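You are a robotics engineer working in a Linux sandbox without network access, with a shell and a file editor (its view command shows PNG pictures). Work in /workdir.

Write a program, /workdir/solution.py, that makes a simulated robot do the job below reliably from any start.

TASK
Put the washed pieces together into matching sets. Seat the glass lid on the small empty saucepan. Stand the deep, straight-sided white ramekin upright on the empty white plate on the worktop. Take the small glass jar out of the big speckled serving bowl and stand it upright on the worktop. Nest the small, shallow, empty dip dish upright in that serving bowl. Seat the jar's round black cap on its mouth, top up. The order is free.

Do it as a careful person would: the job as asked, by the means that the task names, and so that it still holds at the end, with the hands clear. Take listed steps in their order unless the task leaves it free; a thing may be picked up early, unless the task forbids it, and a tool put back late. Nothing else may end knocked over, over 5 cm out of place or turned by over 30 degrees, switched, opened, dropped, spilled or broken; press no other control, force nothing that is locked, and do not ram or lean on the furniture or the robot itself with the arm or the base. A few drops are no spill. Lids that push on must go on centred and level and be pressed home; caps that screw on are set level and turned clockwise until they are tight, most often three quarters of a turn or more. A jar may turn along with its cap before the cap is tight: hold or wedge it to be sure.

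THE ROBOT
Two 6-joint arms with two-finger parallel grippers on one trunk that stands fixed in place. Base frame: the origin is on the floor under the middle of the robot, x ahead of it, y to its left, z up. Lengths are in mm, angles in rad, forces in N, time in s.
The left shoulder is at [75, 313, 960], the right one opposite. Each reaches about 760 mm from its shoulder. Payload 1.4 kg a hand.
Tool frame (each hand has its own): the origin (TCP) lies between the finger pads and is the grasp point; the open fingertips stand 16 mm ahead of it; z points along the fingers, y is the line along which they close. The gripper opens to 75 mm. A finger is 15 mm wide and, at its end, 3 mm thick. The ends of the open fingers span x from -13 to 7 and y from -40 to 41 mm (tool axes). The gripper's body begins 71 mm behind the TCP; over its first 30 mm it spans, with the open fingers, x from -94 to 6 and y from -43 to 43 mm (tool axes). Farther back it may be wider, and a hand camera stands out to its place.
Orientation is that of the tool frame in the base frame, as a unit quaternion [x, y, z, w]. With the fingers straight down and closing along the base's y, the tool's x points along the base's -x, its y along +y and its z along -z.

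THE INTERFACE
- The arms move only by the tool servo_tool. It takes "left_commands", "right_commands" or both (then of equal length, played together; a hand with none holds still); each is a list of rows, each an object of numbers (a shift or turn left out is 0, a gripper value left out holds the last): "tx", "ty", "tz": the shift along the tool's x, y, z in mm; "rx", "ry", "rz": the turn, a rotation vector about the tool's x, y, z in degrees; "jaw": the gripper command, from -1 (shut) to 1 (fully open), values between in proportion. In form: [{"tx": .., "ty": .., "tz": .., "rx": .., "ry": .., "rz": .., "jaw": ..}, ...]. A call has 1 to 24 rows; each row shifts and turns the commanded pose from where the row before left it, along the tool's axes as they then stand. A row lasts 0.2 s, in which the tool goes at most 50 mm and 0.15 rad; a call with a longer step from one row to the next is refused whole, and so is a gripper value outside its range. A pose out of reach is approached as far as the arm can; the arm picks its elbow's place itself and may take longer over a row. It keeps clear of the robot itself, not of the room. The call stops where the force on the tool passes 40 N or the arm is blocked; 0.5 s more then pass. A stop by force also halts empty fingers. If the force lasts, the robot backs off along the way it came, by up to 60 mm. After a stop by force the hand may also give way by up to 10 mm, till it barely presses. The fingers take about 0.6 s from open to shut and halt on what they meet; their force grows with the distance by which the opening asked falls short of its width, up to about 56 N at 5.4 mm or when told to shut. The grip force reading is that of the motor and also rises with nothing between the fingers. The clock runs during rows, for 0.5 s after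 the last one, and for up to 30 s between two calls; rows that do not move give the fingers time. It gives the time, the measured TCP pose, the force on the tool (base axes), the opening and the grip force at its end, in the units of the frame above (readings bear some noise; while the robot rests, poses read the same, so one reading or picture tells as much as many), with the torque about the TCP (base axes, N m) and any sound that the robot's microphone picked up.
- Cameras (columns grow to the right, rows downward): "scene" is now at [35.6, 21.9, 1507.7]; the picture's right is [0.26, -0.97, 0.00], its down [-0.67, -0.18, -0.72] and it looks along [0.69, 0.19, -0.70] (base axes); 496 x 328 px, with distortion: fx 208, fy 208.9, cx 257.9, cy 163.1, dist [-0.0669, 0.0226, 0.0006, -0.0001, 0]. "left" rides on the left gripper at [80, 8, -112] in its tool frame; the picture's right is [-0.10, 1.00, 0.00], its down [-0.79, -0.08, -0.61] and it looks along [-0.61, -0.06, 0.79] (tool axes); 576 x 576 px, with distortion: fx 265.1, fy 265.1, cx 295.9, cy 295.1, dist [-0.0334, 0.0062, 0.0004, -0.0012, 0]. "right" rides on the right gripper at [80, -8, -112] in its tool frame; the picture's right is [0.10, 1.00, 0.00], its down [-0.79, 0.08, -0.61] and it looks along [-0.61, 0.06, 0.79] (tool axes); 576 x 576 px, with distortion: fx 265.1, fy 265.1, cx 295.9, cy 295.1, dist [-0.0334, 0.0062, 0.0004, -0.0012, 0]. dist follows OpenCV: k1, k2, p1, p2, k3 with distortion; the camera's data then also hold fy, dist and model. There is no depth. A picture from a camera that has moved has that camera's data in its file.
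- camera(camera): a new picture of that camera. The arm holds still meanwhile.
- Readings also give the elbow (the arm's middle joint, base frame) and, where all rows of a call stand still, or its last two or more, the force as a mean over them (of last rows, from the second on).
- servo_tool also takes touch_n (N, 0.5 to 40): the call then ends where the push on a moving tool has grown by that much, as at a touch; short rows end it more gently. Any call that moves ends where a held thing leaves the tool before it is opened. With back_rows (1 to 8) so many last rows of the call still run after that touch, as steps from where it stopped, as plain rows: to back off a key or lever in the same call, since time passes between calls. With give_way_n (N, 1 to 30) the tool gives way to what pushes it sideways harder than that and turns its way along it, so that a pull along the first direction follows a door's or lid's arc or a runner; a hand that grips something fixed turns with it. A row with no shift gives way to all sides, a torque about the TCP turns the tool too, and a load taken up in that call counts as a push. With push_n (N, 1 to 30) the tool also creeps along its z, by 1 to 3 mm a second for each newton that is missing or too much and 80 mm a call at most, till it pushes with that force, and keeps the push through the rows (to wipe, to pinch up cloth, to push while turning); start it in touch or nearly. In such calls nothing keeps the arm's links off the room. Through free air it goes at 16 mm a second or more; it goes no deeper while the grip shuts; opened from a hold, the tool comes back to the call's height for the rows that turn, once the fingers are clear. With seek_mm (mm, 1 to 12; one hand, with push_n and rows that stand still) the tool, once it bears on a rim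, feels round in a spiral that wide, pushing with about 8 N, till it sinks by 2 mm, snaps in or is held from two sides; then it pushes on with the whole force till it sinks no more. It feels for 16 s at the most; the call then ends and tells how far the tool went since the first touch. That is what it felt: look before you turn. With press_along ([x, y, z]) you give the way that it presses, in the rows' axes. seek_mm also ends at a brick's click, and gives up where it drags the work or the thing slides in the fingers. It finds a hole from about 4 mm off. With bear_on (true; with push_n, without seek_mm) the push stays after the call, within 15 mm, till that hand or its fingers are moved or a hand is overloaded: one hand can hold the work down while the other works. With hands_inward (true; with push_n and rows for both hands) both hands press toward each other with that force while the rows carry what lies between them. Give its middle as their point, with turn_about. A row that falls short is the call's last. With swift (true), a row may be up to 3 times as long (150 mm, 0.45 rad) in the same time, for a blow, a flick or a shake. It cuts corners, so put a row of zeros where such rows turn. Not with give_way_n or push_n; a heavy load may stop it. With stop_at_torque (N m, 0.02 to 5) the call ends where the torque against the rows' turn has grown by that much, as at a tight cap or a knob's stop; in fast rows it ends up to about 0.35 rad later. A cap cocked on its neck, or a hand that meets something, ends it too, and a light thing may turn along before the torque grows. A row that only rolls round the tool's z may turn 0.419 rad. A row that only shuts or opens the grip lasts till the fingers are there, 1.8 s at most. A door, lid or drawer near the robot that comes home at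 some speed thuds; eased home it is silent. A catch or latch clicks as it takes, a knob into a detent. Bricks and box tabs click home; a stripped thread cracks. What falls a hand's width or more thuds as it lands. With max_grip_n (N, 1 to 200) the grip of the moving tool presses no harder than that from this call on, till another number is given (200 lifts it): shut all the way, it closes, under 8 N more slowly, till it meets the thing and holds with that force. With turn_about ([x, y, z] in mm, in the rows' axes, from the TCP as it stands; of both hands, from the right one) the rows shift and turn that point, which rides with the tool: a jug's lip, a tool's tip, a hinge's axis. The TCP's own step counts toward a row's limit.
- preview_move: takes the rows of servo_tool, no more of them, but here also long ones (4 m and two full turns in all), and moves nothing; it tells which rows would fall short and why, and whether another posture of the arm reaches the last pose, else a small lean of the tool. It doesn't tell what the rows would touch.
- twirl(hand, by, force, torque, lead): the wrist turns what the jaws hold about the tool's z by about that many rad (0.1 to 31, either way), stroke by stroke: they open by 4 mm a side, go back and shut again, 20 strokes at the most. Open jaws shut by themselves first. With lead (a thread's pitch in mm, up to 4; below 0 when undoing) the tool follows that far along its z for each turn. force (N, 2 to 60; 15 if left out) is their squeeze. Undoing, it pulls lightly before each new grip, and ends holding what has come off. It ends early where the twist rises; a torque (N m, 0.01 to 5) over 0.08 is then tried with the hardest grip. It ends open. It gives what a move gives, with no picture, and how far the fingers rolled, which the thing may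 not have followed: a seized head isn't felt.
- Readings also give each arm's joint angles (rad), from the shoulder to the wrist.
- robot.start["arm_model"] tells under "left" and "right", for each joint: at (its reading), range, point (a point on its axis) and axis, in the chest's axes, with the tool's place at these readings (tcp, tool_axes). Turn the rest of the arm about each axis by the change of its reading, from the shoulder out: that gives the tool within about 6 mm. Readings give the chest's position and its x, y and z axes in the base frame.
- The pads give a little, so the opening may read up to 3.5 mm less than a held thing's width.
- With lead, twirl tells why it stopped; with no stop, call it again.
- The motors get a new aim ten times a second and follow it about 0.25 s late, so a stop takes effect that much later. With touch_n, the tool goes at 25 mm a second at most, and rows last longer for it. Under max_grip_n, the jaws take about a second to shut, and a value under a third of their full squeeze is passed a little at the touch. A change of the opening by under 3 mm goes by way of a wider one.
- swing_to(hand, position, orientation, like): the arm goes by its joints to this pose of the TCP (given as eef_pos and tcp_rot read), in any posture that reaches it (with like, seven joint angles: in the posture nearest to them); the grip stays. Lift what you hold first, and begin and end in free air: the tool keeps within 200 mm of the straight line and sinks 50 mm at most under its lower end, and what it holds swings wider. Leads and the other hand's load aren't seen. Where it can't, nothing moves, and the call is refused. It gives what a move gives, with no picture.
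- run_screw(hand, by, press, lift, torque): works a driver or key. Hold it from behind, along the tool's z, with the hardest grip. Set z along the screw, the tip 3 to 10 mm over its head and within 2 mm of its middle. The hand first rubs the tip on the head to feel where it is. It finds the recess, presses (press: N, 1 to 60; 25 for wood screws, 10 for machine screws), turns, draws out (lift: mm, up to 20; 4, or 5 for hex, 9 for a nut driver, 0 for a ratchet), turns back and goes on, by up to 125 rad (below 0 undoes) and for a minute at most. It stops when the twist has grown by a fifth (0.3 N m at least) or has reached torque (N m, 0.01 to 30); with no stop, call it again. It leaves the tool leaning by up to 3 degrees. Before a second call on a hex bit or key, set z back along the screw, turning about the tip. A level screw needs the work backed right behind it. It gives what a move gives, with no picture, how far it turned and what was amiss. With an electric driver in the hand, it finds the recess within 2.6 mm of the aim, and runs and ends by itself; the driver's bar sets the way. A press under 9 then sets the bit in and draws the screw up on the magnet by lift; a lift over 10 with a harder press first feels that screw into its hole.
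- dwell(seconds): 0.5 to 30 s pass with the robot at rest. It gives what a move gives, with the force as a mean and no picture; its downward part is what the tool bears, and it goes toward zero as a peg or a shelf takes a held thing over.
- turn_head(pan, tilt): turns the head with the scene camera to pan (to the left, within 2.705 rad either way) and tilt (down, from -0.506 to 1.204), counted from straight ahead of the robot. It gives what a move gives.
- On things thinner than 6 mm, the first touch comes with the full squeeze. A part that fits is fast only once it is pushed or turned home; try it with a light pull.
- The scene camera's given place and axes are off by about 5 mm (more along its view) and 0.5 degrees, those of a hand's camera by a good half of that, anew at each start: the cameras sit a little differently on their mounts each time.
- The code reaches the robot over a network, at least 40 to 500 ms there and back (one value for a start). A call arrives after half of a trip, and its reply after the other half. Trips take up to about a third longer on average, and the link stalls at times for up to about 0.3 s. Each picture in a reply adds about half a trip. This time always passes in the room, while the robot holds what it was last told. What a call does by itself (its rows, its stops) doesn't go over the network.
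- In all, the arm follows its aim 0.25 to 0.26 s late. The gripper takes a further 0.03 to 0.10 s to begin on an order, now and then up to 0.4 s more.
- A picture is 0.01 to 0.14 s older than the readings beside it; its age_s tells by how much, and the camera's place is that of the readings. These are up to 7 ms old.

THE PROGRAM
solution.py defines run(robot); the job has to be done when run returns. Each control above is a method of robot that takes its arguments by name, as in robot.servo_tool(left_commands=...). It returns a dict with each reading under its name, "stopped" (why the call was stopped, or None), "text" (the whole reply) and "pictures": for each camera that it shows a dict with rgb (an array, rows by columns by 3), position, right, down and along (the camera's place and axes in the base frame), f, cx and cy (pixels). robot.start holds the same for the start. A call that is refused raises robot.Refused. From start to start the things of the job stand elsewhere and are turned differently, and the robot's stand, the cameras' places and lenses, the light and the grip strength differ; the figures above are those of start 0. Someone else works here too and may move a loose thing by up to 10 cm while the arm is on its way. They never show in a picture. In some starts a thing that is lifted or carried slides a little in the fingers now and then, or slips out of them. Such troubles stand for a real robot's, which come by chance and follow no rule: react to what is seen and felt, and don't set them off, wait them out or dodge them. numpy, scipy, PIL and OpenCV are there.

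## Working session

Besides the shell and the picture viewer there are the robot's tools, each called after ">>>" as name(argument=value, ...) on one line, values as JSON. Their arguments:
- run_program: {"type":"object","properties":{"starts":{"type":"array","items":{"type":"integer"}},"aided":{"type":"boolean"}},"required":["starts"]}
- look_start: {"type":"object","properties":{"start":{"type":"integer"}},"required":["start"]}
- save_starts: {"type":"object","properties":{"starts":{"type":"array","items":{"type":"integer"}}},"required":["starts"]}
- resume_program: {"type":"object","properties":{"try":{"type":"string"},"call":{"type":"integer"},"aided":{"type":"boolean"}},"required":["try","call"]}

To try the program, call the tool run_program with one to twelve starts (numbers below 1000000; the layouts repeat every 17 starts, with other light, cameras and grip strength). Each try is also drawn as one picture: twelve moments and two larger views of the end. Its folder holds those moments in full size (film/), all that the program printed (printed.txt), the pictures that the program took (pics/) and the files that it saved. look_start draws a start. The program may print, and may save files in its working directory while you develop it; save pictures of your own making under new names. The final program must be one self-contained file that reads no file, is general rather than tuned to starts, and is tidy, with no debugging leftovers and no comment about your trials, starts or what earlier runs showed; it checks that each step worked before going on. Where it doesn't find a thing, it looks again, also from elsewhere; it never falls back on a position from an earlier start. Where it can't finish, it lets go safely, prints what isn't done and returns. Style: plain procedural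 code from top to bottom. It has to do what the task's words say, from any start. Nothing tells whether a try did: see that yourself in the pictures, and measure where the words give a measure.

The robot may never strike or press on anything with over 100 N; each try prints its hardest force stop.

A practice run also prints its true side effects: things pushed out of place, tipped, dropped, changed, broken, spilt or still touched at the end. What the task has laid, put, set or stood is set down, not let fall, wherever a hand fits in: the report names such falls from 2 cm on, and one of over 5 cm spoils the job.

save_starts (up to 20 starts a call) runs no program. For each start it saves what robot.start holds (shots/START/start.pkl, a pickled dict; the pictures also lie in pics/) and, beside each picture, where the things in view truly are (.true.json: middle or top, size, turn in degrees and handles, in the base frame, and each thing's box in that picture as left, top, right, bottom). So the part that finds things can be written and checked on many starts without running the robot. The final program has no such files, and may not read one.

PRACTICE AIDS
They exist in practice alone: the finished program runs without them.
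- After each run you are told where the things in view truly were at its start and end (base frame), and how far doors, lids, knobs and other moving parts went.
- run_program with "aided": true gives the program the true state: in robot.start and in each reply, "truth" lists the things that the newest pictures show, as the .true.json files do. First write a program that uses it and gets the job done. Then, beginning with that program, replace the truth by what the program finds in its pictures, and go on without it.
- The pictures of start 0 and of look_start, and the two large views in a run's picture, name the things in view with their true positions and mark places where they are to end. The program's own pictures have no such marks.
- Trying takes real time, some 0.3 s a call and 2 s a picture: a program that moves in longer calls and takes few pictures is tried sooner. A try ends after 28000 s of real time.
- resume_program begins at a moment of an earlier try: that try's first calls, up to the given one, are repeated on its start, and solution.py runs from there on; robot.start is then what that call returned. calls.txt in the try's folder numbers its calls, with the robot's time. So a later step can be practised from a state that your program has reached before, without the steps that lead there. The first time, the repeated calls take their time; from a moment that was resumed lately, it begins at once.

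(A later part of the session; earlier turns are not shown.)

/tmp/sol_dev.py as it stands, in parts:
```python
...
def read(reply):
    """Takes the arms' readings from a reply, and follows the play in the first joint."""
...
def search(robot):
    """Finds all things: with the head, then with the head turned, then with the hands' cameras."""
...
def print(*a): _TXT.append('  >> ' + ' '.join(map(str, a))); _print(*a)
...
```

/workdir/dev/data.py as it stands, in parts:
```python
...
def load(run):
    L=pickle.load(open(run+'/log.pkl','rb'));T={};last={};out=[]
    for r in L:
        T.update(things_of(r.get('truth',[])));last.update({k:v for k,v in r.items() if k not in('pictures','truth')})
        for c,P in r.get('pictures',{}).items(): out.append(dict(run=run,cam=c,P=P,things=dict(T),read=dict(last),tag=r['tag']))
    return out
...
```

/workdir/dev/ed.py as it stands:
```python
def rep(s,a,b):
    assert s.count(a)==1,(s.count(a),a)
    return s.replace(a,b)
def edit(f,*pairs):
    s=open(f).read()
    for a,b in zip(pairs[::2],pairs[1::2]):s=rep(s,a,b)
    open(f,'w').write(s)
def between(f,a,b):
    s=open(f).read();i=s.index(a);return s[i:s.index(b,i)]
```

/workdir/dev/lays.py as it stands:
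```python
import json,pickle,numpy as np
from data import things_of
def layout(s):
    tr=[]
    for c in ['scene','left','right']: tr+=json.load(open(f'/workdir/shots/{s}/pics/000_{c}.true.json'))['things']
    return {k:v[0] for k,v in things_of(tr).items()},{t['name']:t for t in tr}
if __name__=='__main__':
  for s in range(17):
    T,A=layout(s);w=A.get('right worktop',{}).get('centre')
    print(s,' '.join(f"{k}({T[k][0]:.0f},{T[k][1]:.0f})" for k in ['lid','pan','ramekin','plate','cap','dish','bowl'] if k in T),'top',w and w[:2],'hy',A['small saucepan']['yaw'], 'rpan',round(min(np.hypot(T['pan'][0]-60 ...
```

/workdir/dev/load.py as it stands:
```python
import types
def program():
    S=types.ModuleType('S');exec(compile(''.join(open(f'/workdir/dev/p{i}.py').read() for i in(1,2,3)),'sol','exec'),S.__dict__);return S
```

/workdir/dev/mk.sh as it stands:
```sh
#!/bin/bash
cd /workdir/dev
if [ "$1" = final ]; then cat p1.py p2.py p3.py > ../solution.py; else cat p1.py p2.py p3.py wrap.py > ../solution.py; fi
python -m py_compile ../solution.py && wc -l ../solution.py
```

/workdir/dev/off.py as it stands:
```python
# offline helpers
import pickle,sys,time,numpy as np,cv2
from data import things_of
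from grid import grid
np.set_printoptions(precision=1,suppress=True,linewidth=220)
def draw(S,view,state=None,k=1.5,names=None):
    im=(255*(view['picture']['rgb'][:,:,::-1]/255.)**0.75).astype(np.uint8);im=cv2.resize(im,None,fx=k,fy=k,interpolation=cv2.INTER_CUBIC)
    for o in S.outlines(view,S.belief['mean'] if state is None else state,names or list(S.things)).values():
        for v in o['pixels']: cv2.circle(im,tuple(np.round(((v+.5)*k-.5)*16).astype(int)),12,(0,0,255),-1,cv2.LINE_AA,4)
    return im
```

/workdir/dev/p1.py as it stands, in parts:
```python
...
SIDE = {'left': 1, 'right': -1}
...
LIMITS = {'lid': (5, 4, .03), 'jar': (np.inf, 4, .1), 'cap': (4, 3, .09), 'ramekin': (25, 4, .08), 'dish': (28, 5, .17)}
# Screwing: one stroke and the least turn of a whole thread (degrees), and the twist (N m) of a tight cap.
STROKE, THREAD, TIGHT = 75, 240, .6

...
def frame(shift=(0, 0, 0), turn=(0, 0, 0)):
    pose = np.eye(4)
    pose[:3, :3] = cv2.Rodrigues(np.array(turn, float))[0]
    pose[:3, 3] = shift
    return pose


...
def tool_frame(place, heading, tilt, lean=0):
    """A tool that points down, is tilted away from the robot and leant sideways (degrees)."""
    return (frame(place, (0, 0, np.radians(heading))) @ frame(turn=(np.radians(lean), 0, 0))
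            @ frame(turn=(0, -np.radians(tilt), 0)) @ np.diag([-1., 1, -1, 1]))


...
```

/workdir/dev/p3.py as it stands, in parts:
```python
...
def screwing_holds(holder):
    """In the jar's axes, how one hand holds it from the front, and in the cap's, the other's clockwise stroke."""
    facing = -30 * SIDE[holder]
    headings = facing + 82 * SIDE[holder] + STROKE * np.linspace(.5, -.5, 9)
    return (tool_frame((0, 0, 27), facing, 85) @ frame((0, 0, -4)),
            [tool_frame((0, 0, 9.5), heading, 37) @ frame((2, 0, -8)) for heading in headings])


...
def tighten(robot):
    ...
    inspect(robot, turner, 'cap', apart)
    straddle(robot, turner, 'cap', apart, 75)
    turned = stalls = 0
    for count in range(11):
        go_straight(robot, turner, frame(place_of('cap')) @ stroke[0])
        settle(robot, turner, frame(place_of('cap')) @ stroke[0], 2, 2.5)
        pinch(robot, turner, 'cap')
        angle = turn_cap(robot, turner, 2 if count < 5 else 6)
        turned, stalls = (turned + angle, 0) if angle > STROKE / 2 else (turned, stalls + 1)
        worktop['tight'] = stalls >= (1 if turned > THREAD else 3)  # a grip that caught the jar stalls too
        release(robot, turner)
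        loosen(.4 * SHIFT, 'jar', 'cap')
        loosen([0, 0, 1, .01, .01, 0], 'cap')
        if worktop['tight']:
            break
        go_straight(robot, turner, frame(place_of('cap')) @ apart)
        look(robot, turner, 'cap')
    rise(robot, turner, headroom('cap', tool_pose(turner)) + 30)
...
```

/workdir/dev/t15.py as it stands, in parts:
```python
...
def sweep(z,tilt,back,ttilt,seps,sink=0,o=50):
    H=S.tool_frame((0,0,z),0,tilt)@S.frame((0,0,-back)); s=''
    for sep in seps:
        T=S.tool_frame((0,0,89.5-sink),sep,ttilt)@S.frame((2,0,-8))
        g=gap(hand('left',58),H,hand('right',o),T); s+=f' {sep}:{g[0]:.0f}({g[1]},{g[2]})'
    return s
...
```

```bash
cd /workdir/dev; export OMP_NUM_THREADS=1; cat > t16.py <<'E'
import pickle, numpy as np, sys, glob, re
from scipy.spatial.transform import Rotation as R
for run in sys.argv[1:]:
    L={e['n']:e for e in pickle.load(open(f'../runs/{run}/log.pkl','rb'))}
    T=open(f'../runs/{run}/dev.txt').read().split('\n'); s=''; last=None; back=[]
    for l in T:
        if l[:1]=='m' and 'tighten/pinch' in l: last=int(l.split()[0][1:])
        if l[:1]=='m' and 'turn_cap' in l:
            n=int(l.split()[0][1:]); h={'l':'left','r':'right'}[l.split()[2]]
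            a=(R.from_quat(L[last]['rep'][h+'_tcp_rot']).inv()*R.from_quat(L[n]['rep'][h+'_tcp_rot'])).magnitude()
            s+=f" | {np.degrees(a):.0f} M{L[n]['rep'][h+'_moment'][2]:.2f} o{L[n]['rep'][h+'_opening']:.1f}"
        m=re.search(r'yaw (\S+) (\S+) z(\S+)',l)
        if m and last and s and s[-1]!=')': s+=f" ({(float(m[1])-float(m[2]))%360:.0f} z{float(m[3])-900:.0f})"
    print(run,h[0],s)
E
python t16.py 020_start{0,10,18,19,21} 023_start{24,26,27,28,29,30}; grep -h "tighten/go" ../runs/020_start{0,18,19,21}/dev.txt | sed 's/.*short/short/' | head -30 | paste - - ; cat t5.py
```

```text
020_start0 l  | 74 M0.08 o49.8 (246 z86) | 74 M0.15 o49.8 (172 z85) | 74 M0.09 o49.6 (98 z84) | 51 M0.83 o49.6 (49 z84) | 8 M0.74 o49.4 (49 z83)
020_start10 r  | 75 M0.12 o49.4 (256 z85) | 74 M0.18 o49.4 (181 z84) | 7 M0.65 o49.4 (175 z84)
020_start18 r  | 75 M0.10 o49.6 (252 z85) | 75 M0.09 o49.6 (178 z84) | 75 M0.07 o49.3 (104 z84) | 50 M0.87 o49.3 (57 z83) | 3 M0.75 o49.3 (56 z83)
020_start19 r  | 75 M0.11 o49.5 (242 z85) | 75 M0.07 o49.5 (167 z84) | 75 M0.12 o49.5 (91 z84) | 48 M1.20 o49.5 (48 z84) | 1 M0.69 o49.5 (47 z83)
020_start21 r  | 75 M0.12 o49.6 (253 z85) | 75 M0.08 o49.6 (178 z85) | 75 M0.12 o49.4 (103 z84) | 57 M1.10 o49.3 (57 z84) | 2 M0.89 o49.4 (57 z83)
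023_start24 r  | 74 M0.12 o49.6 (251 z85) | 37 M1.35 o49.6 (217 z86) | 74 M0.24 o49.6 (143 z85) | 61 M0.68 o49.9 (83 z85) | 29 M0.82 o49.3 (55 z83)
023_start26 r  | 62 M0.66 o49.6 (258 z86) | 75 M0.12 o49.3 (183 z85) | 63 M0.67 o49.3 (120 z85) | 61 M0.93 o49.6 (60 z84) | 13 M0.78 o49.6 (48 z83)
023_start27 r  | 22 M0.81 o49.7 (310 z86) | 28 M1.21 o49.3 (285 z86) | 29 M1.08 o49.7 (257 z85)
023_start28 r  | 31 M0.80 o49.5 (298 z86) | 74 M0.74 o49.7 (227 z86) | 74 M0.52 o49.7 (153 z85) | 65 M0.63 o49.7 (92 z85) | 37 M1.30 o49.7 (58 z85) | 1 M0.70 o49.9 (57 z85) | 1 M0.87 o49.7 (57 z83)
023_start29 r  | 75 M0.08 o49.6 (251 z85) | 75 M0.11 o49.6 (178 z85) | 75 M0.20 o49.2 (104 z84) | 52 M0.64 o49.2 (55 z83) | 1 M0.72 o49.2 (56 z83)
023_start30 r  | 74 M0.09 o49.7 (255 z85) | 74 M0.12 o49.5 (181 z85) | 74 M0.14 o49.3 (107 z84) | 59 M1.69 o49.1 (57 z83) | 2 M1.09 o49.3 (58 z83)
short[0.4 0.4 3.5] F[0 1 1] o75.0/0 M-0.04	short[-0.0 2.3 -0.5] F[2 -1 0] o74.8/0 M0.07
short[-0.5 -0.3 0.7] F[-1 2 -1] o74.8/0 M-0.04	short[-0.4 0.9 0.1] F[3 -0 0] o74.8/0 M0.05
short[-1.0 0.9 0.6] F[-1 3 -1] o74.8/0 M-0.06	short[-0.3 2.4 -0.6] F[2 -0 2] o74.8/0 M-0.02
short[-0.3 -0.5 0.4] F[-4 4 -2] o74.8/0 M-0.06	short[-4.0 -0.2 -0.8] F[-1 0 -0] o74.4/0 M0.04
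short[0.3 0.3 0.6] F[-0 1 0] o74.4/0 M-0.06	short[0.2 -2.8 -1.8] F[-1 -2 -2] o75.1/0 M0.01
short[0.2 0.8 -2.6] F[-5 -2 -2] o74.5/0 M-0.06	short[-1.0 1.0 0.6] F[-2 -0 -2] o74.5/0 M-0.02
short[0.3 -0.2 -2.2] F[-3 -0 -2] o74.5/0 M-0.07	short[-0.4 0.2 -1.2] F[4 2 2] o74.5/0 M-0.02
short[-0.1 0.3 -3.8] F[-4 0 -2] o75.1/0 M-0.05	short[0.5 1.0 -1.8] F[3 2 0] o75.1/0 M0.00
short[-5.5 8.9 -2.9] F[-4 -1 -2] o75.1/0 M-0.01	short[-2.0 -1.7 -0.2] F[3 2 1] o75.1/0 M0.00
short[-1.2 0.1 -0.8] F[-4 -3 -2] o75.0/0 M0.02	short[0.3 -0.7 -0.3] F[-5 -3 -2] o74.5/0 M-0.04
short[1.0 -0.4 -3.2] F[5 4 2] o74.5/0 M-0.04	short[-0.2 -0.3 -1.5] F[-5 -4 -3] o74.5/0 M-0.05
short[0.3 0.4 0.3] F[4 3 2] o74.5/0 M0.00	short[0.2 -0.7 0.1] F[-6 -4 -3] o74.5/0 M-0.06
short[0.3 0.2 -0.8] F[-6 -4 -3] o74.5/0 M-0.05	short[-4.8 4.4 -3.5] F[-2 -1 -2] o74.5/0 M-0.05
short[-1.3 -0.2 -1.5] F[-1 0 -3] o74.5/0 M-0.02	short[-1.4 0.1 -1.0] F[1 1 -2] o75.0/0 M-0.06
short[-1.8 0.6 -0.7] F[-4 -1 -1] o74.6/0 M-0.05	short[-0.6 0.3 -0.8] F[4 2 2] o74.6/0 M-0.02
from off import *
from load import program
from lays import layout
S=program()
for s in map(int,sys.argv[1:]):
    d=pickle.load(open(f'../shots/{s}/start.pkl','rb'));S.begin(d);T=layout(s)[0]
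    S.worktop.update(front=T['bowl'][0]-630+355,right=T['bowl'][1]+125-245)
    for k,p in T.items():S.set_standing(k,p,'bowl' if k=='jar' else None)
    line=f'{s}:';t0=time.time()
    for name in('lid','ramekin','jar','dish','cap'):
        try:
            h,g=S.choose_grasp(name);spots,seat=S.goal_spots(name)
            b=S.hand_balls(h,S.PINCHES[name][3],name,np.linalg.inv(g))
            c,tool=S.slanted_pose(h,name,g,spots,seat,S.SLANTS[name]);P=tool@np.linalg.inv(g);spot=P[:3,3]
            g1=S.clearance(S.frame(S.place_of(name))@g,S.hand_balls(h,S.PINCHES[name][3]),S.obstacles(),(name,'worktop'))
            g2=S.clearance(tool,b,S.obstacles(name),(seat,))
            line+=f" {name[:3]} {h[0]} t{np.degrees(np.arccos(-g[2,2]/np.hypot(g[2,2],g[2,0]))):.0f} s{np.degrees(np.arccos(min(1,P[2,2]))):.0f} L{S.joints_for(h,tool)[1]:.0f} g{g1:.0f}/{g2:.0f} c{c:.0f}"+(f' @{spot[1]:.0f}' if name=='jar' else '')+' |'
            S.set_standing(name,spot,None if name=='jar' else seat)
        except S.Setback as e:line+=f' {name} FAIL |'
    print(line,[round(float(S.screwing_cost(h,S.place_of('jar'))),1) for h in S.SIDE],f'{time.time()-t0:.0f}s',flush=True)
```

```bash
cd /workdir/dev; export OMP_NUM_THREADS=1; python - <<'E'
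from ed import *
edit('p3.py', '''    headings = facing + 82 * SIDE[holder] + STROKE * np.linspace(.5, -.5, 9)
    return (tool_frame((0, 0, 27), facing, 85) @ frame((0, 0, -4)),
            [tool_frame((0, 0, 9.5), heading, 37) @ frame((2, 0, -8)) for heading in headings])''',
'''    headings = facing + 84 * SIDE[holder] + STROKE * np.linspace(.5, -.5, 9)
    return (tool_frame((0, 0, 19), facing, 91) @ frame((0, 0, -6)),  # low and level, for the other hand to pass
            [tool_frame((0, 0, 9.5), heading, 34) @ frame((2, 0, -8)) for heading in headings])''',
'''        turned, stalls = (turned + angle, 0) if angle > STROKE / 2 else (turned, stalls + 1)
''','''        turned, stalls = (turned + angle, 0) if angle > STALL else (turned, stalls + 1)
''')
edit('p1.py','''# Screwing: one stroke and the least turn of a whole thread (degrees), and the twist (N m) of a tight cap.
STROKE, THREAD, TIGHT = 75, 240, .6''','''# Screwing: a stroke, the most that a tight cap yields and the least turn of a thread (degrees); a tight twist (N m).
STROKE, STALL, THREAD, TIGHT = 75, 15, 240, .6''')
E
./mk.sh; python - <<'E'
from t15 import *
seps=(121,105,95,85,70,55,46)
a=(19,91,6,34); print(a,sweep(*a,seps)); print('    open',sweep(*a,seps,0,75));print('    open, sunk',sweep(*a,seps,4,75))
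E
(python t5.py 0 1 2 3 4 5 6 7 8 > /tmp/t5a &  python t5.py 9 10 11 12 13 14 15 16 > /tmp/t5b; wait); cat /tmp/t5a /tmp/t5b | sed 's/.*| jar/jar/' | cut -c1-170
```

```text
1509 ../solution.py
(19, 91, 6, 34)  121:17(f-,f+) 105:19(f-,f+) 95:19(f-,f+) 85:19(f-,f+) 70:20(f-,f+) 55:17(f+,f+) 46:16(f+,f+)
    open  121:8(f-,f+) 105:8(f-,f+) 95:10(f-,f+) 85:11(f-,f+) 70:13(f+,f+) 55:8(f+,f+) 46:6(f+,f+)
    open, sunk  121:6(f-,f+) 105:6(f-,f+) 95:8(f-,f+) 85:9(f-,f+) 70:11(f+,f+) 55:6(f+,f+) 46:4(f+,f+)
jar r t45 s0 L367 g14/23 c0 @15 | dis r t35 s0 L492 g18/7 c12 | cap l t25 s0 L461 g21/36 c0 | [5.8, 6.1] 2s
jar r t40 s0 L331 g15/21 c0 @-105 | dis r t30 s0 L490 g21/7 c9 | cap r t25 s0 L422 g21/36 c0 | [7.1, inf] 2s
jar r t45 s0 L376 g14/23 c0 @30 | dis r t35 s0 L492 g18/7 c12 | cap l t25 s0 L454 g22/36 c0 | [5.7, 6.2] 2s
jar r t40 s0 L397 g15/22 c0 @30 | dis r t30 s0 L490 g21/7 c9 | cap r t30 s0 L465 g22/35 c0 | [5.7, 6.2] 2s
jar r t40 s0 L337 g15/21 c0 @-90 | dis r t30 s0 L490 g21/7 c9 | cap r t25 s0 L428 g21/36 c0 | [6.9, inf] 2s
jar r t30 s0 L339 g15/29 c0 @-105 | dis r t25 s0 L481 g23/7 c6 | cap r t25 s0 L390 g21/36 c0 | [7.1, inf] 2s
jar r t40 s0 L364 g15/21 c0 @-30 | dis r t30 s0 L492 g21/7 c11 | cap l t30 s0 L465 g22/35 c0 | [6.2, 5.7] 2s
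jar r t40 s0 L343 g15/21 c0 @-75 | dis r t30 s0 L490 g21/7 c9 | cap r t25 s0 L434 g21/36 c0 | [6.7, inf] 2s
jar r t40 s0 L320 g15/21 c0 @-135 | dis r t25 s0 L489 g23/6 c9 | cap r t25 s0 L412 g21/36 c0 | [7.5, inf] 2s
jar r t30 s0 L352 g15/29 c0 @-75 | dis r t25 s0 L481 g23/7 c6 | cap l t30 s0 L464 g22/35 c0 | [6.7, inf] 2s
jar r t50 s0 L350 g13/24 c0 @-45 | dis r t45 s7 L498 g14/5 c24 | cap r t30 s0 L460 g22/35 c0 | [8.0, inf] 3s
jar r t40 s0 L325 g15/21 c0 @-120 | dis r t25 s0 L489 g23/6 c9 | cap r t25 s0 L417 g21/36 c0 | [7.3, inf] 2s
jar r t40 s0 L325 g15/21 c0 @-120 | dis r t25 s0 L489 g23/6 c9 | cap r t25 s0 L417 g21/36 c0 | [7.3, inf] 2s
jar r t40 s0 L331 g15/21 c0 @-105 | dis r t30 s0 L490 g21/7 c9 | cap r t25 s0 L422 g21/36 c0 | [7.1, inf] 2s
jar r t40 s0 L331 g15/21 c0 @-105 | dis r t25 s0 L489 g23/6 c9 | cap r t25 s0 L422 g22/36 c0 | [7.1, inf] 2s
jar r t40 s0 L372 g15/21 c0 @-15 | dis r t30 s0 L492 g21/7 c11 | cap l t25 s0 L477 g21/36 c0 | [6.1, 5.8] 2s
jar r t40 s0 L364 g15/21 c0 @-30 | dis r t30 s0 L492 g21/7 c11 | cap l t30 s0 L465 g22/35 c0 | [6.2, 5.7] 2s
```

```bash
cd /workdir; python - <<'E'
import json,glob
for s in (0,10,9):
    f=sorted(glob.glob(f'shots/{s}/pics/*scene*.true.json'))[0]
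    d=json.load(open(f)); d=d if isinstance(d,list) else d.get('things',d)
    for t in d:
        if any(w in t['name'] for w in ('drawer','worktop','door','switch','serving')): print(s,{k:v for k,v in t.items() if k not in ('box',)})
E
```

```text
0 {'name': 'right worktop', 'top': [770.0, 115.0, 900.0], 'size': [670.0, 780.0], 'yaw': -90.0}
0 {'name': 'serving bowl', 'centre': [630.0, -125.0, 942.0], 'size': [212.0, 209.0, 85.0], 'yaw': -90.0, 'tilt': 0, 'foot_top_z': [900.0, 985.0]}
0 {'name': 'hob isolator switch', 'centre': [600.0, -281.0, 720.0], 'handles': [[600.0, -290.0, 720.0]], 'moves': 'turns', 'axis': [0.0, 1.0, 0.0], 'pivot': [600.0, -270.0, 720.0], 'now': 90.0, 'shut_open': [0.0, 90.0]}
0 {'name': 'right pan cupboard door', 'centre': [394.0, 638.0, 510.0], 'handles': [[347.0, 828.0, 747.0]], 'moves': 'turns', 'axis': [0.0, 0.0, 1.0], 'pivot': [385.0, 402.0, 509.0], 'now': 0.0, 'shut_open': [0.0, 108.0]}
10 {'name': 'right worktop', 'top': [820.0, -185.0, 900.0], 'size': [670.0, 780.0], 'yaw': -90.0}
10 {'name': 'serving bowl', 'centre': [680.0, -425.0, 942.0], 'size': [212.0, 209.0, 85.0], 'yaw': -90.0, 'tilt': 0, 'foot_top_z': [900.0, 985.0]}
10 {'name': 'top utensil chest drawer', 'centre': [642.0, -200.0, 779.0], 'handles': [[397.0, -200.0, 797.0]], 'moves': 'slides', 'axis': [-1.0, 0.0, 0.0], 'now': 0.0, 'shut_open': [0.0, 475.0]}
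10 {'name': 'right pan cupboard door', 'centre': [444.0, 338.0, 510.0], 'handles': [[397.0, 528.0, 747.0]], 'moves': 'turns', 'axis': [0.0, 0.0, 1.0], 'pivot': [435.0, 102.0, 509.0], 'now': 0.0, 'shut_open': [0.0, 108.0]}
10 {'name': 'second utensil chest drawer', 'centre': [642.0, -200.0, 635.0], 'handles': [[397.0, -200.0, 653.0]], 'moves': 'slides', 'axis': [-1.0, 0.0, 0.0], 'now': 0.0, 'shut_open': [0.0, 475.0]}
9 {'name': 'right worktop', 'top': [720.0, 15.0, 900.0], 'size': [670.0, 780.0], 'yaw': -90.0}
9 {'name': 'serving bowl', 'centre': [580.0, -225.0, 942.0], 'size': [212.0, 209.0, 85.0], 'yaw': -90.0, 'tilt': 0, 'foot_top_z': [900.0, 985.0]}
9 {'name': 'hob isolator switch', 'centre': [550.0, -381.0, 720.0], 'handles': [[550.0, -390.0, 720.0]], 'moves': 'turns', 'axis': [0.0, 1.0, 0.0], 'pivot': [550.0, -370.0, 720.0], 'now': 90.0, 'shut_open': [0.0, 90.0]}
9 {'name': 'top utensil chest drawer', 'centre': [542.0, 0.0, 779.0], 'handles': [[297.0, 0.0, 797.0]], 'moves': 'slides', 'axis': [-1.0, 0.0, 0.0], 'now': 0.0, 'shut_open': [0.0, 475.0]}
```

>>> run_program(starts=[44,32,33,22,23,25,61,34], aided=true)

```text
start 44: the program ran to its end; ended at 639 s after 321 calls; force stops 0; side effects: none; picture: runs/025_start44/film.png
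truly, at the start (base frame, mm): small saucepan lid middle [471.0, 47.0, 929.0], turned 2.0 degrees; small saucepan middle [730.0, 111.0, 949.0], turned 90.0 degrees; ramekin middle [479.0, -251.0, 923.0], turned -98.0 degrees; side plate middle [680.0, -205.0, 910.0], turned -90.0 degrees; green pesto jar middle [680.0, -425.0, 950.0], turned -90.0 degrees; right worktop top [820.0, -185.0, 900.0], turned -90.0 degrees; dip dish middle [446.0, -481.0, 915.0], turned 179.0 degrees; serving bowl middle [680.0, -425.0, 942.0], turned -90.0 degrees; lid middle [500.0, -160.0, 906.0], turned -90.0 degrees; inset hob front knob middle [565.0, 238.0, 920.0], turned to 0.0 degrees (shut 0.0, open 240.0); top utensil chest drawer middle [642.0, -200.0, 779.0], slid to 0.0 (shut 0.0, open 475.0); inset hob rear knob middle [670.0, 238.0, 920.0], turned to 0.0 degrees (shut 0.0, open 240.0); right pan cupboard door middle [444.0, 338.0, 510.0], turned to 0.0 degrees (shut 0.0, open 108.0); second utensil chest drawer middle [642.0, -200.0, 635.0], slid to 0.0 (shut 0.0, open 475.0); striped tea towel middle [642.0, 599.0, 915.0], its own corners [[844.0, 560.0, 913.0], [874.0, 535.0, 913.0], [568.0, 510.0, 913.0], [522.0, 496.0, 915.0]], 38% lying open
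truly, at the end (base frame, mm): small saucepan lid middle [729.0, 27.0, 1015.0], turned -2.0 degrees; small saucepan middle [730.0, 111.0, 949.0], turned 90.0 degrees; ramekin middle [680.0, -204.0, 929.0], turned -77.0 degrees; side plate middle [680.0, -205.0, 910.0], turned -90.0 degrees; green pesto jar middle [475.0, -35.0, 943.0], turned -46.0 degrees; right worktop top [820.0, -185.0, 900.0], turned -90.0 degrees; dip dish middle [675.0, -435.0, 922.0], turned -161.0 degrees; serving bowl middle [680.0, -425.0, 942.0], turned -90.0 degrees; lid middle [475.0, -35.0, 983.0], turned 14.0 degrees; striped tea towel middle [642.0, 599.0, 915.0], its own corners [[844.0, 560.0, 913.0], [874.0, 535.0, 913.0], [568.0, 510.0, 913.0], [522.0, 496.0, 915.0]], 38% lying open
truly, parts that move: inset hob front knob turns from 0 (shut) to 240 (open) degrees: 0 at the start, 0 to 0 on the way, 0 at the end; top utensil chest drawer slides from 0 (shut) to 475 (open) mm: 0 at the start, 0 to 0 on the way, 0 at the end; inset hob rear knob turns from 0 (shut) to 240 (open) degrees: 0 at the start, 0 to 0 on the way, 0 at the end; right pan cupboard door turns from 0 (shut) to 108 (open) degrees: 0 at the start, 0 to 0 on the way, 0 at the end; second utensil chest drawer slides from 0 (shut) to 475 (open) mm: 0 at the start, 0 to 0 on the way, 0 at the end; table hob rear knob turns from 0 (shut) to 240 (open) degrees: 0 at the start, 0 to 0 on the way, 0 at the end
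All pieces are in place and the cap is tight.

start 32: the program ran to its end; ended at 631 s after 301 calls; force stops 0; side effects: none; picture: runs/025_start32/film.png
truly, at the start (base frame, mm): small saucepan lid middle [453.0, 273.0, 929.0], turned -8.0 degrees; small saucepan middle [675.0, 325.0, 949.0], turned 90.0 degrees; ramekin middle [445.0, -7.0, 923.0], turned 153.0 degrees; side plate middle [630.0, 45.0, 910.0], turned -90.0 degrees; green pesto jar middle [630.0, -175.0, 950.0], turned -90.0 degrees; right worktop top [770.0, 65.0, 900.0], turned -90.0 degrees; dip dish middle [405.0, -131.0, 915.0], turned 77.0 degrees; serving bowl middle [630.0, -175.0, 942.0], turned -90.0 degrees; lid middle [450.0, 90.0, 906.0], turned -90.0 degrees; inset hob front knob middle [515.0, 488.0, 920.0], turned to 0.0 degrees (shut 0.0, open 240.0); hob isolator switch middle [600.0, -331.0, 720.0], turned to 90.0 degrees (shut 0.0, open 90.0); inset hob rear knob middle [620.0, 488.0, 920.0], turned to 0.0 degrees (shut 0.0, open 240.0); top utensil chest drawer middle [592.0, 50.0, 779.0], slid to 0.0 (shut 0.0, open 475.0)
truly, at the end (base frame, mm): small saucepan lid middle [676.0, 241.0, 1015.0], turned -9.0 degrees; small saucepan middle [675.0, 325.0, 949.0], turned 90.0 degrees; ramekin middle [630.0, 46.0, 929.0], turned 151.0 degrees; side plate middle [630.0, 45.0, 910.0], turned -90.0 degrees; green pesto jar middle [419.0, -3.0, 943.0], turned -67.0 degrees; right worktop top [770.0, 65.0, 900.0], turned -90.0 degrees; dip dish middle [635.0, -165.0, 922.0], turned 45.0 degrees; serving bowl middle [630.0, -175.0, 942.0], turned -90.0 degrees; lid middle [419.0, -3.0, 983.0], turned 14.0 degrees; inset hob front knob middle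 [515.0, 488.0, 920.0], turned to 0.0 degrees (shut 0.0, open 240.0); inset hob rear knob middle [620.0, 488.0, 920.0], turned to 0.0 degrees (shut 0.0, open 240.0)
truly, parts that move: inset hob front knob turns from 0 (shut) to 240 (open) degrees: 0 at the start, 0 to 0 on the way, 0 at the end; hob isolator switch turns from 0 (shut) to 90 (open) degrees: 90 at the start, 90 to 90 on the way, 90 at the end; inset hob rear knob turns from 0 (shut) to 240 (open) degrees: 0 at the start, 0 to 0 on the way, 0 at the end; top utensil chest drawer slides from 0 (shut) to 475 (open) mm: 0 at the start, 0 to 0 on the way, 0 at the end; second utensil chest drawer slides from 0 (shut) to 475 (open) mm: 0 at the start, 0 to 0 on the way, 0 at the end
All pieces are in place and the cap is tight.

start 33: the program ran to its end; ended at 794 s after 367 calls; force stops 0; side effects: none; picture: runs/025_start33/film.png
truly, at the start (base frame, mm): small saucepan lid middle [471.0, 311.0, 929.0], turned 81.0 degrees; small saucepan middle [675.0, 325.0, 949.0], turned 90.0 degrees; ramekin middle [441.0, -28.0, 923.0], turned 14.0 degrees; side plate middle [630.0, 45.0, 910.0], turned -90.0 degrees; green pesto jar middle [630.0, -175.0, 950.0], turned -90.0 degrees; right worktop top [770.0, 65.0, 900.0], turned -90.0 degrees; dip dish middle [425.0, -188.0, 915.0], turned 154.0 degrees; serving bowl middle [630.0, -175.0, 942.0], turned -90.0 degrees; lid middle [450.0, 90.0, 906.0], turned -90.0 degrees; inset hob front knob middle [515.0, 488.0, 920.0], turned to 0.0 degrees (shut 0.0, open 240.0); hob isolator switch middle [600.0, -331.0, 720.0], turned to 90.0 degrees (shut 0.0, open 90.0); inset hob rear knob middle [620.0, 488.0, 920.0], turned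 to 0.0 degrees (shut 0.0, open 240.0); right pan cupboard door middle [394.0, 588.0, 510.0], turned to 0.0 degrees (shut 0.0, open 108.0)
truly, at the end (base frame, mm): small saucepan lid middle [675.0, 242.0, 1015.0], turned 75.0 degrees; small saucepan middle [675.0, 325.0, 949.0], turned 90.0 degrees; ramekin middle [633.0, 44.0, 929.0], turned -12.0 degrees; side plate middle [630.0, 45.0, 910.0], turned -90.0 degrees; green pesto jar middle [424.0, -28.0, 943.0], turned -76.0 degrees; right worktop top [770.0, 65.0, 900.0], turned -90.0 degrees; dip dish middle [633.0, -175.0, 922.0], turned 140.0 degrees; serving bowl middle [630.0, -175.0, 942.0], turned -90.0 degrees; lid middle [424.0, -28.0, 983.0], turned -21.0 degrees; inset hob front knob middle [515.0, 488.0, 920.0], turned to 0.0 degrees (shut 0.0, open 240.0); inset hob rear knob middle [620.0, 488.0, 920.0], turned to 0.0 degrees (shut 0.0, open 240.0)
truly, parts that move: inset hob front knob turns from 0 (shut) to 240 (open) degrees: 0 at the start, 0 to 0 on the way, 0 at the end; hob isolator switch turns from 0 (shut) to 90 (open) degrees: 90 at the start, 90 to 90 on the way, 90 at the end; inset hob rear knob turns from 0 (shut) to 240 (open) degrees: 0 at the start, 0 to 0 on the way, 0 at the end; right pan cupboard door turns from 0 (shut) to 108 (open) degrees: 0 at the start, 0 to 0 on the way, 0 at the end; top utensil chest drawer slides from 0 (shut) to 475 (open) mm: 0 at the start, 0 to 0 on the way, 0 at the end; second utensil chest drawer slides from 0 (shut) to 475 (open) mm: 0 at the start, 0 to 0 on the way, 0 at the end
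Setback: the left arm stopped: stopped in row 12 (left hand): the held thing left the tool; the commanded pose is now the measured one.
Setback: the ramekin is not where it was thought to be.
Setback: the dish is not where it was thought to be.
All pieces are in place and the cap is tight.

start 22: the program ran to its end; ended at 796 s after 345 calls; force stops 0; side effects: none; picture: runs/025_start22/film.png
truly, at the start (base frame, mm): small saucepan lid middle [371.0, 218.0, 929.0], turned 179.0 degrees; small saucepan middle [625.0, 275.0, 949.0], turned 90.0 degrees; ramekin middle [409.0, -96.0, 923.0], turned -86.0 degrees; side plate middle [580.0, -5.0, 910.0], turned -90.0 degrees; green pesto jar middle [580.0, -225.0, 950.0], turned -90.0 degrees; right worktop top [720.0, 15.0, 900.0], turned -90.0 degrees; dip dish middle [397.0, -290.0, 915.0], turned -146.0 degrees; serving bowl middle [580.0, -225.0, 942.0], turned -90.0 degrees; lid middle [400.0, 40.0, 906.0], turned -90.0 degrees; hob isolator switch middle [550.0, -381.0, 720.0], turned to 90.0 degrees (shut 0.0, open 90.0); inset hob front knob middle [465.0, 438.0, 920.0], turned to 0.0 degrees (shut 0.0, open 240.0); inset hob rear knob middle [570.0, 438.0, 920.0], turned to 0.0 degrees (shut 0.0, open 240.0)
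truly, at the end (base frame, mm): small saucepan lid middle [624.0, 192.0, 1016.0], turned -178.0 degrees; small saucepan middle [625.0, 275.0, 949.0], turned 90.0 degrees; ramekin middle [582.0, -6.0, 929.0], turned -81.0 degrees; side plate middle [580.0, -5.0, 910.0], turned -90.0 degrees; green pesto jar middle [349.0, -88.0, 943.0], turned -68.0 degrees; right worktop top [720.0, 15.0, 900.0], turned -90.0 degrees; dip dish middle [582.0, -218.0, 922.0], turned -146.0 degrees; serving bowl middle [580.0, -225.0, 942.0], turned -90.0 degrees; lid middle [349.0, -88.0, 983.0], turned -19.0 degrees; inset hob front knob middle [465.0, 438.0, 920.0], turned to 0.0 degrees (shut 0.0, open 240.0); inset hob rear knob middle [570.0, 438.0, 920.0], turned to 0.0 degrees (shut 0.0, open 240.0); striped tea towel middle [542.0, 799.0, 915.0], its own corners [[744.0, 760.0, 913.0], [774.0, 735.0, 913.0], [468.0, 710.0, 913.0], [422.0, 696.0, 915.0]], 38% lying open
truly, parts that move: hob isolator switch turns from 0 (shut) to 90 (open) degrees: 90 at the start, 90 to 90 on the way, 90 at the end; inset hob front knob turns from 0 (shut) to 240 (open) degrees: 0 at the start, 0 to 0 on the way, 0 at the end; inset hob rear knob turns from 0 (shut) to 240 (open) degrees: 0 at the start, 0 to 0 on the way, 0 at the end; top utensil chest drawer slides from 0 (shut) to 475 (open) mm: 0 at the start, 0 to 0 on the way, 0 at the end; second utensil chest drawer slides from 0 (shut) to 475 (open) mm: 0 at the start, 0 to 0 on the way, 0 at the end
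Setback: the dish is not where it was thought to be.
All pieces are in place and the cap is tight.

start 23: the program ran to its end; ended at 644 s after 302 calls; force stops 0; side effects: none; picture: runs/025_start23/film.png
truly, at the start (base frame, mm): small saucepan lid middle [441.0, 286.0, 929.0], turned -85.0 degrees; small saucepan middle [714.0, 361.0, 949.0], turned 76.0 degrees; ramekin middle [429.0, -35.0, 923.0], turned 155.0 degrees; side plate middle [630.0, 45.0, 910.0], turned -90.0 degrees; green pesto jar middle [630.0, -175.0, 950.0], turned -90.0 degrees; right worktop top [770.0, 65.0, 900.0], turned -90.0 degrees; dip dish middle [398.0, -254.0, 915.0], turned 16.0 degrees; serving bowl middle [630.0, -175.0, 942.0], turned -90.0 degrees; lid middle [450.0, 90.0, 906.0], turned -90.0 degrees; inset hob front knob middle [515.0, 488.0, 920.0], turned to 0.0 degrees (shut 0.0, open 240.0); hob isolator switch middle [600.0, -331.0, 720.0], turned to 90.0 degrees (shut 0.0, open 90.0); inset hob rear knob middle [620.0, 488.0, 920.0], turned to 0.0 degrees (shut 0.0, open 240.0); right pan cupboard door middle [394.0, 588.0, 510.0], turned to 0.0 degrees (shut 0.0, open 108.0)
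truly, at the end (base frame, mm): small saucepan lid middle [693.0, 281.0, 1016.0], turned -85.0 degrees; small saucepan middle [714.0, 361.0, 949.0], turned 76.0 degrees; ramekin middle [630.0, 42.0, 929.0], turned -168.0 degrees; side plate middle [630.0, 45.0, 910.0], turned -90.0 degrees; green pesto jar middle [410.0, -47.0, 943.0], turned -68.0 degrees; right worktop top [770.0, 65.0, 900.0], turned -90.0 degrees; dip dish middle [639.0, -177.0, 922.0], turned 55.0 degrees; serving bowl middle [630.0, -175.0, 942.0], turned -90.0 degrees; lid middle [410.0, -47.0, 983.0], turned -19.0 degrees; inset hob front knob middle [515.0, 488.0, 920.0], turned to 0.0 degrees (shut 0.0, open 240.0); inset hob rear knob middle [620.0, 488.0, 920.0], turned to 0.0 degrees (shut 0.0, open 240.0)
truly, parts that move: inset hob front knob turns from 0 (shut) to 240 (open) degrees: 0 at the start, 0 to 0 on the way, 0 at the end; hob isolator switch turns from 0 (shut) to 90 (open) degrees: 90 at the start, 90 to 90 on the way, 90 at the end; inset hob rear knob turns from 0 (shut) to 240 (open) degrees: 0 at the start, 0 to 0 on the way, 0 at the end; right pan cupboard door turns from 0 (shut) to 108 (open) degrees: 0 at the start, 0 to 0 on the way, 0 at the end; top utensil chest drawer slides from 0 (shut) to 475 (open) mm: 0 at the start, 0 to 0 on the way, 0 at the end; second utensil chest drawer slides from 0 (shut) to 475 (open) mm: 0 at the start, 0 to 0 on the way, 0 at the end
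All pieces are in place and the cap is tight.

start 25: the program ran to its end; ended at 647 s after 314 calls; force stops 0; side effects: none; picture: runs/025_start25/film.png
truly, at the start (base frame, mm): small saucepan lid middle [462.0, 215.0, 929.0], turned 177.0 degrees; small saucepan middle [696.0, 254.0, 949.0], turned 82.0 degrees; ramekin middle [422.0, -121.0, 923.0], turned 65.0 degrees; side plate middle [661.0, -51.0, 910.0], turned -3.0 degrees; green pesto jar middle [630.0, -275.0, 950.0], turned -90.0 degrees; right worktop top [770.0, -35.0, 900.0], turned -90.0 degrees; dip dish middle [460.0, -290.0, 915.0], turned 177.0 degrees; serving bowl middle [630.0, -275.0, 942.0], turned -90.0 degrees; lid middle [450.0, -10.0, 906.0], turned -90.0 degrees; inset hob front knob middle [515.0, 388.0, 920.0], turned to 0.0 degrees (shut 0.0, open 240.0); inset hob rear knob middle [620.0, 388.0, 920.0], turned to 0.0 degrees (shut 0.0, open 240.0); top utensil chest drawer middle [592.0, -50.0, 779.0], slid to 0.0 (shut 0.0, open 475.0); right pan cupboard door middle [394.0, 488.0, 510.0], turned to 0.0 degrees (shut 0.0, open 108.0)
truly, at the end (base frame, mm): small saucepan lid middle [683.0, 172.0, 1016.0], turned 177.0 degrees; small saucepan middle [696.0, 254.0, 949.0], turned 82.0 degrees; ramekin middle [673.0, -47.0, 929.0], turned 39.0 degrees; side plate middle [661.0, -51.0, 910.0], turned -3.0 degrees; green pesto jar middle [410.0, -136.0, 943.0], turned -71.0 degrees; dip dish middle [636.0, -284.0, 922.0], turned -154.0 degrees; serving bowl middle [630.0, -275.0, 942.0], turned -90.0 degrees; lid middle [410.0, -136.0, 983.0], turned -15.0 degrees; inset hob front knob middle [515.0, 388.0, 920.0], turned to 0.0 degrees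 (shut 0.0, open 240.0); striped tea towel middle [592.0, 749.0, 915.0], its own corners [[794.0, 710.0, 913.0], [824.0, 685.0, 913.0], [518.0, 660.0, 913.0], [472.0, 646.0, 915.0]], 38% lying open
truly, parts that move: inset hob front knob turns from 0 (shut) to 240 (open) degrees: 0 at the start, 0 to 0 on the way, 0 at the end; inset hob rear knob turns from 0 (shut) to 240 (open) degrees: 0 at the start, 0 to 0 on the way, 0 at the end; top utensil chest drawer slides from 0 (shut) to 475 (open) mm: 0 at the start, 0 to 0 on the way, 0 at the end; right pan cupboard door turns from 0 (shut) to 108 (open) degrees: 0 at the start, 0 to 0 on the way, 0 at the end; second utensil chest drawer slides from 0 (shut) to 475 (open) mm: 0 at the start, 0 to 0 on the way, 0 at the end
All pieces are in place and the cap is tight.

start 61: the program ran to its end; ended at 877 s after 381 calls; force stops 0; side effects: none; picture: runs/025_start61/film.png
truly, at the start (base frame, mm): small saucepan lid middle [471.0, 47.0, 929.0], turned 2.0 degrees; small saucepan middle [730.0, 111.0, 949.0], turned 90.0 degrees; ramekin middle [479.0, -251.0, 923.0], turned -98.0 degrees; side plate middle [680.0, -205.0, 910.0], turned -90.0 degrees; green pesto jar middle [680.0, -425.0, 950.0], turned -90.0 degrees; right worktop top [820.0, -185.0, 900.0], turned -90.0 degrees; dip dish middle [446.0, -481.0, 915.0], turned 179.0 degrees; serving bowl middle [680.0, -425.0, 942.0], turned -90.0 degrees; lid middle [500.0, -160.0, 906.0], turned -90.0 degrees; inset hob front knob middle [565.0, 238.0, 920.0], turned to 0.0 degrees (shut 0.0, open 240.0); top utensil chest drawer middle [642.0, -200.0, 779.0], slid to 0.0 (shut 0.0, open 475.0); inset hob rear knob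 middle [670.0, 238.0, 920.0], turned to 0.0 degrees (shut 0.0, open 240.0); right pan cupboard door middle [444.0, 338.0, 510.0], turned to 0.0 degrees (shut 0.0, open 108.0); second utensil chest drawer middle [642.0, -200.0, 635.0], slid to 0.0 (shut 0.0, open 475.0); striped tea towel middle [642.0, 599.0, 915.0], its own corners [[844.0, 560.0, 913.0], [874.0, 535.0, 913.0], [568.0, 510.0, 913.0], [522.0, 496.0, 915.0]], 38% lying open
truly, at the end (base frame, mm): small saucepan lid middle [728.0, 28.0, 1015.0], turned -3.0 degrees; small saucepan middle [730.0, 111.0, 949.0], turned 90.0 degrees; ramekin middle [686.0, -205.0, 929.0], turned -72.0 degrees; side plate middle [680.0, -205.0, 910.0], turned -90.0 degrees; green pesto jar middle [474.0, -48.0, 943.0], turned -47.0 degrees; right worktop top [820.0, -185.0, 900.0], turned -90.0 degrees; dip dish middle [685.0, -436.0, 922.0], turned -148.0 degrees; serving bowl middle [680.0, -425.0, 942.0], turned -90.0 degrees; lid middle [474.0, -48.0, 983.0], turned 14.0 degrees; striped tea towel middle [642.0, 599.0, 915.0], its own corners [[844.0, 560.0, 913.0], [874.0, 535.0, 913.0], [568.0, 510.0, 913.0], [522.0, 496.0, 915.0]], 38% lying open
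truly, parts that move: inset hob front knob turns from 0 (shut) to 240 (open) degrees: 0 at the start, 0 to 0 on the way, 0 at the end; top utensil chest drawer slides from 0 (shut) to 475 (open) mm: 0 at the start, 0 to 0 on the way, 0 at the end; inset hob rear knob turns from 0 (shut) to 240 (open) degrees: 0 at the start, 0 to 0 on the way, 0 at the end; right pan cupboard door turns from 0 (shut) to 108 (open) degrees: 0 at the start, 0 to 0 on the way, 0 at the end; second utensil chest drawer slides from 0 (shut) to 475 (open) mm: 0 at the start, 0 to 0 on the way, 0 at the end; table hob rear knob turns from 0 (shut) to 240 (open) degrees: 0 at the start, 0 to 0 on the way, 0 at the end
Setback: no hand can bring the lid to its place.
Setback: the ramekin is not where it was thought to be.
All pieces are in place and the cap is tight.

start 34: the program ran to its end; ended at 793 s after 337 calls; force stops 0; side effects: none; picture: runs/025_start34/film.png
truly, at the start (base frame, mm): small saucepan lid middle [478.0, 327.0, 929.0], turned -97.0 degrees; small saucepan middle [686.0, 412.0, 949.0], turned 90.0 degrees; ramekin middle [440.0, 50.0, 923.0], turned -90.0 degrees; side plate middle [630.0, 95.0, 910.0], turned -90.0 degrees; green pesto jar middle [630.0, -125.0, 950.0], turned -90.0 degrees; right worktop top [770.0, 115.0, 900.0], turned -90.0 degrees; dip dish middle [410.0, -134.0, 915.0], turned 104.0 degrees; serving bowl middle [630.0, -125.0, 942.0], turned -90.0 degrees; lid middle [450.0, 140.0, 906.0], turned -90.0 degrees; inset hob front knob middle [515.0, 538.0, 920.0], turned to 0.0 degrees (shut 0.0, open 240.0); hob isolator switch middle [600.0, -281.0, 720.0], turned to 90.0 degrees (shut 0.0, open 90.0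); inset hob rear knob middle [620.0, 538.0, 920.0], turned to 0.0 degrees (shut 0.0, open 240.0); right pan cupboard door middle [394.0, 638.0, 510.0], turned to 0.0 degrees (shut 0.0, open 108.0); striped tea towel middle [592.0, 899.0, 915.0], its own corners [[794.0, 860.0, 913.0], [824.0, 835.0, 913.0], [518.0, 810.0, 913.0], [472.0, 796.0, 915.0]], 38% lying open
truly, at the end (base frame, mm): small saucepan lid middle [478.0, 327.0, 929.0], turned -97.0 degrees; small saucepan middle [744.0, 450.0, 949.0], turned 88.0 degrees; ramekin middle [632.0, 97.0, 929.0], turned -94.0 degrees; side plate middle [630.0, 95.0, 910.0], turned -90.0 degrees; green pesto jar middle [417.0, 13.0, 943.0], turned -70.0 degrees; right worktop top [770.0, 115.0, 900.0], turned -90.0 degrees; dip dish middle [634.0, -116.0, 922.0], turned 74.0 degrees; serving bowl middle [630.0, -125.0, 942.0], turned -90.0 degrees; lid middle [417.0, 13.0, 983.0], turned -22.0 degrees; inset hob front knob middle [515.0, 538.0, 920.0], turned to 0.0 degrees (shut 0.0, open 240.0); inset hob rear knob middle [620.0, 538.0, 920.0], turned to 0.0 degrees (shut 0.0, open 240.0)
truly, parts that move: inset hob front knob turns from 0 (shut) to 240 (open) degrees: 0 at the start, 0 to 0 on the way, 0 at the end; hob isolator switch turns from 0 (shut) to 90 (open) degrees: 90 at the start, 90 to 90 on the way, 90 at the end; inset hob rear knob turns from 0 (shut) to 240 (open) degrees: 0 at the start, 0 to 0 on the way, 0 at the end; right pan cupboard door turns from 0 (shut) to 108 (open) degrees: 0 at the start, 0 to 0 on the way, 0 at the end; top utensil chest drawer slides from 0 (shut) to 475 (open) mm: 0 at the start, 0 to 0 on the way, 0 at the end; second utensil chest drawer slides from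 0 (shut) to 475 (open) mm: 0 at the start, 0 to 0 on the way, 0 at the end
Setback: the lid is not where it was thought to be.
Setback: no hand can bring the lid to its place.
Setback: the lid is not where it was thought to be.
Setback: the lid is not where it was thought to be.
Not done: lid.
```

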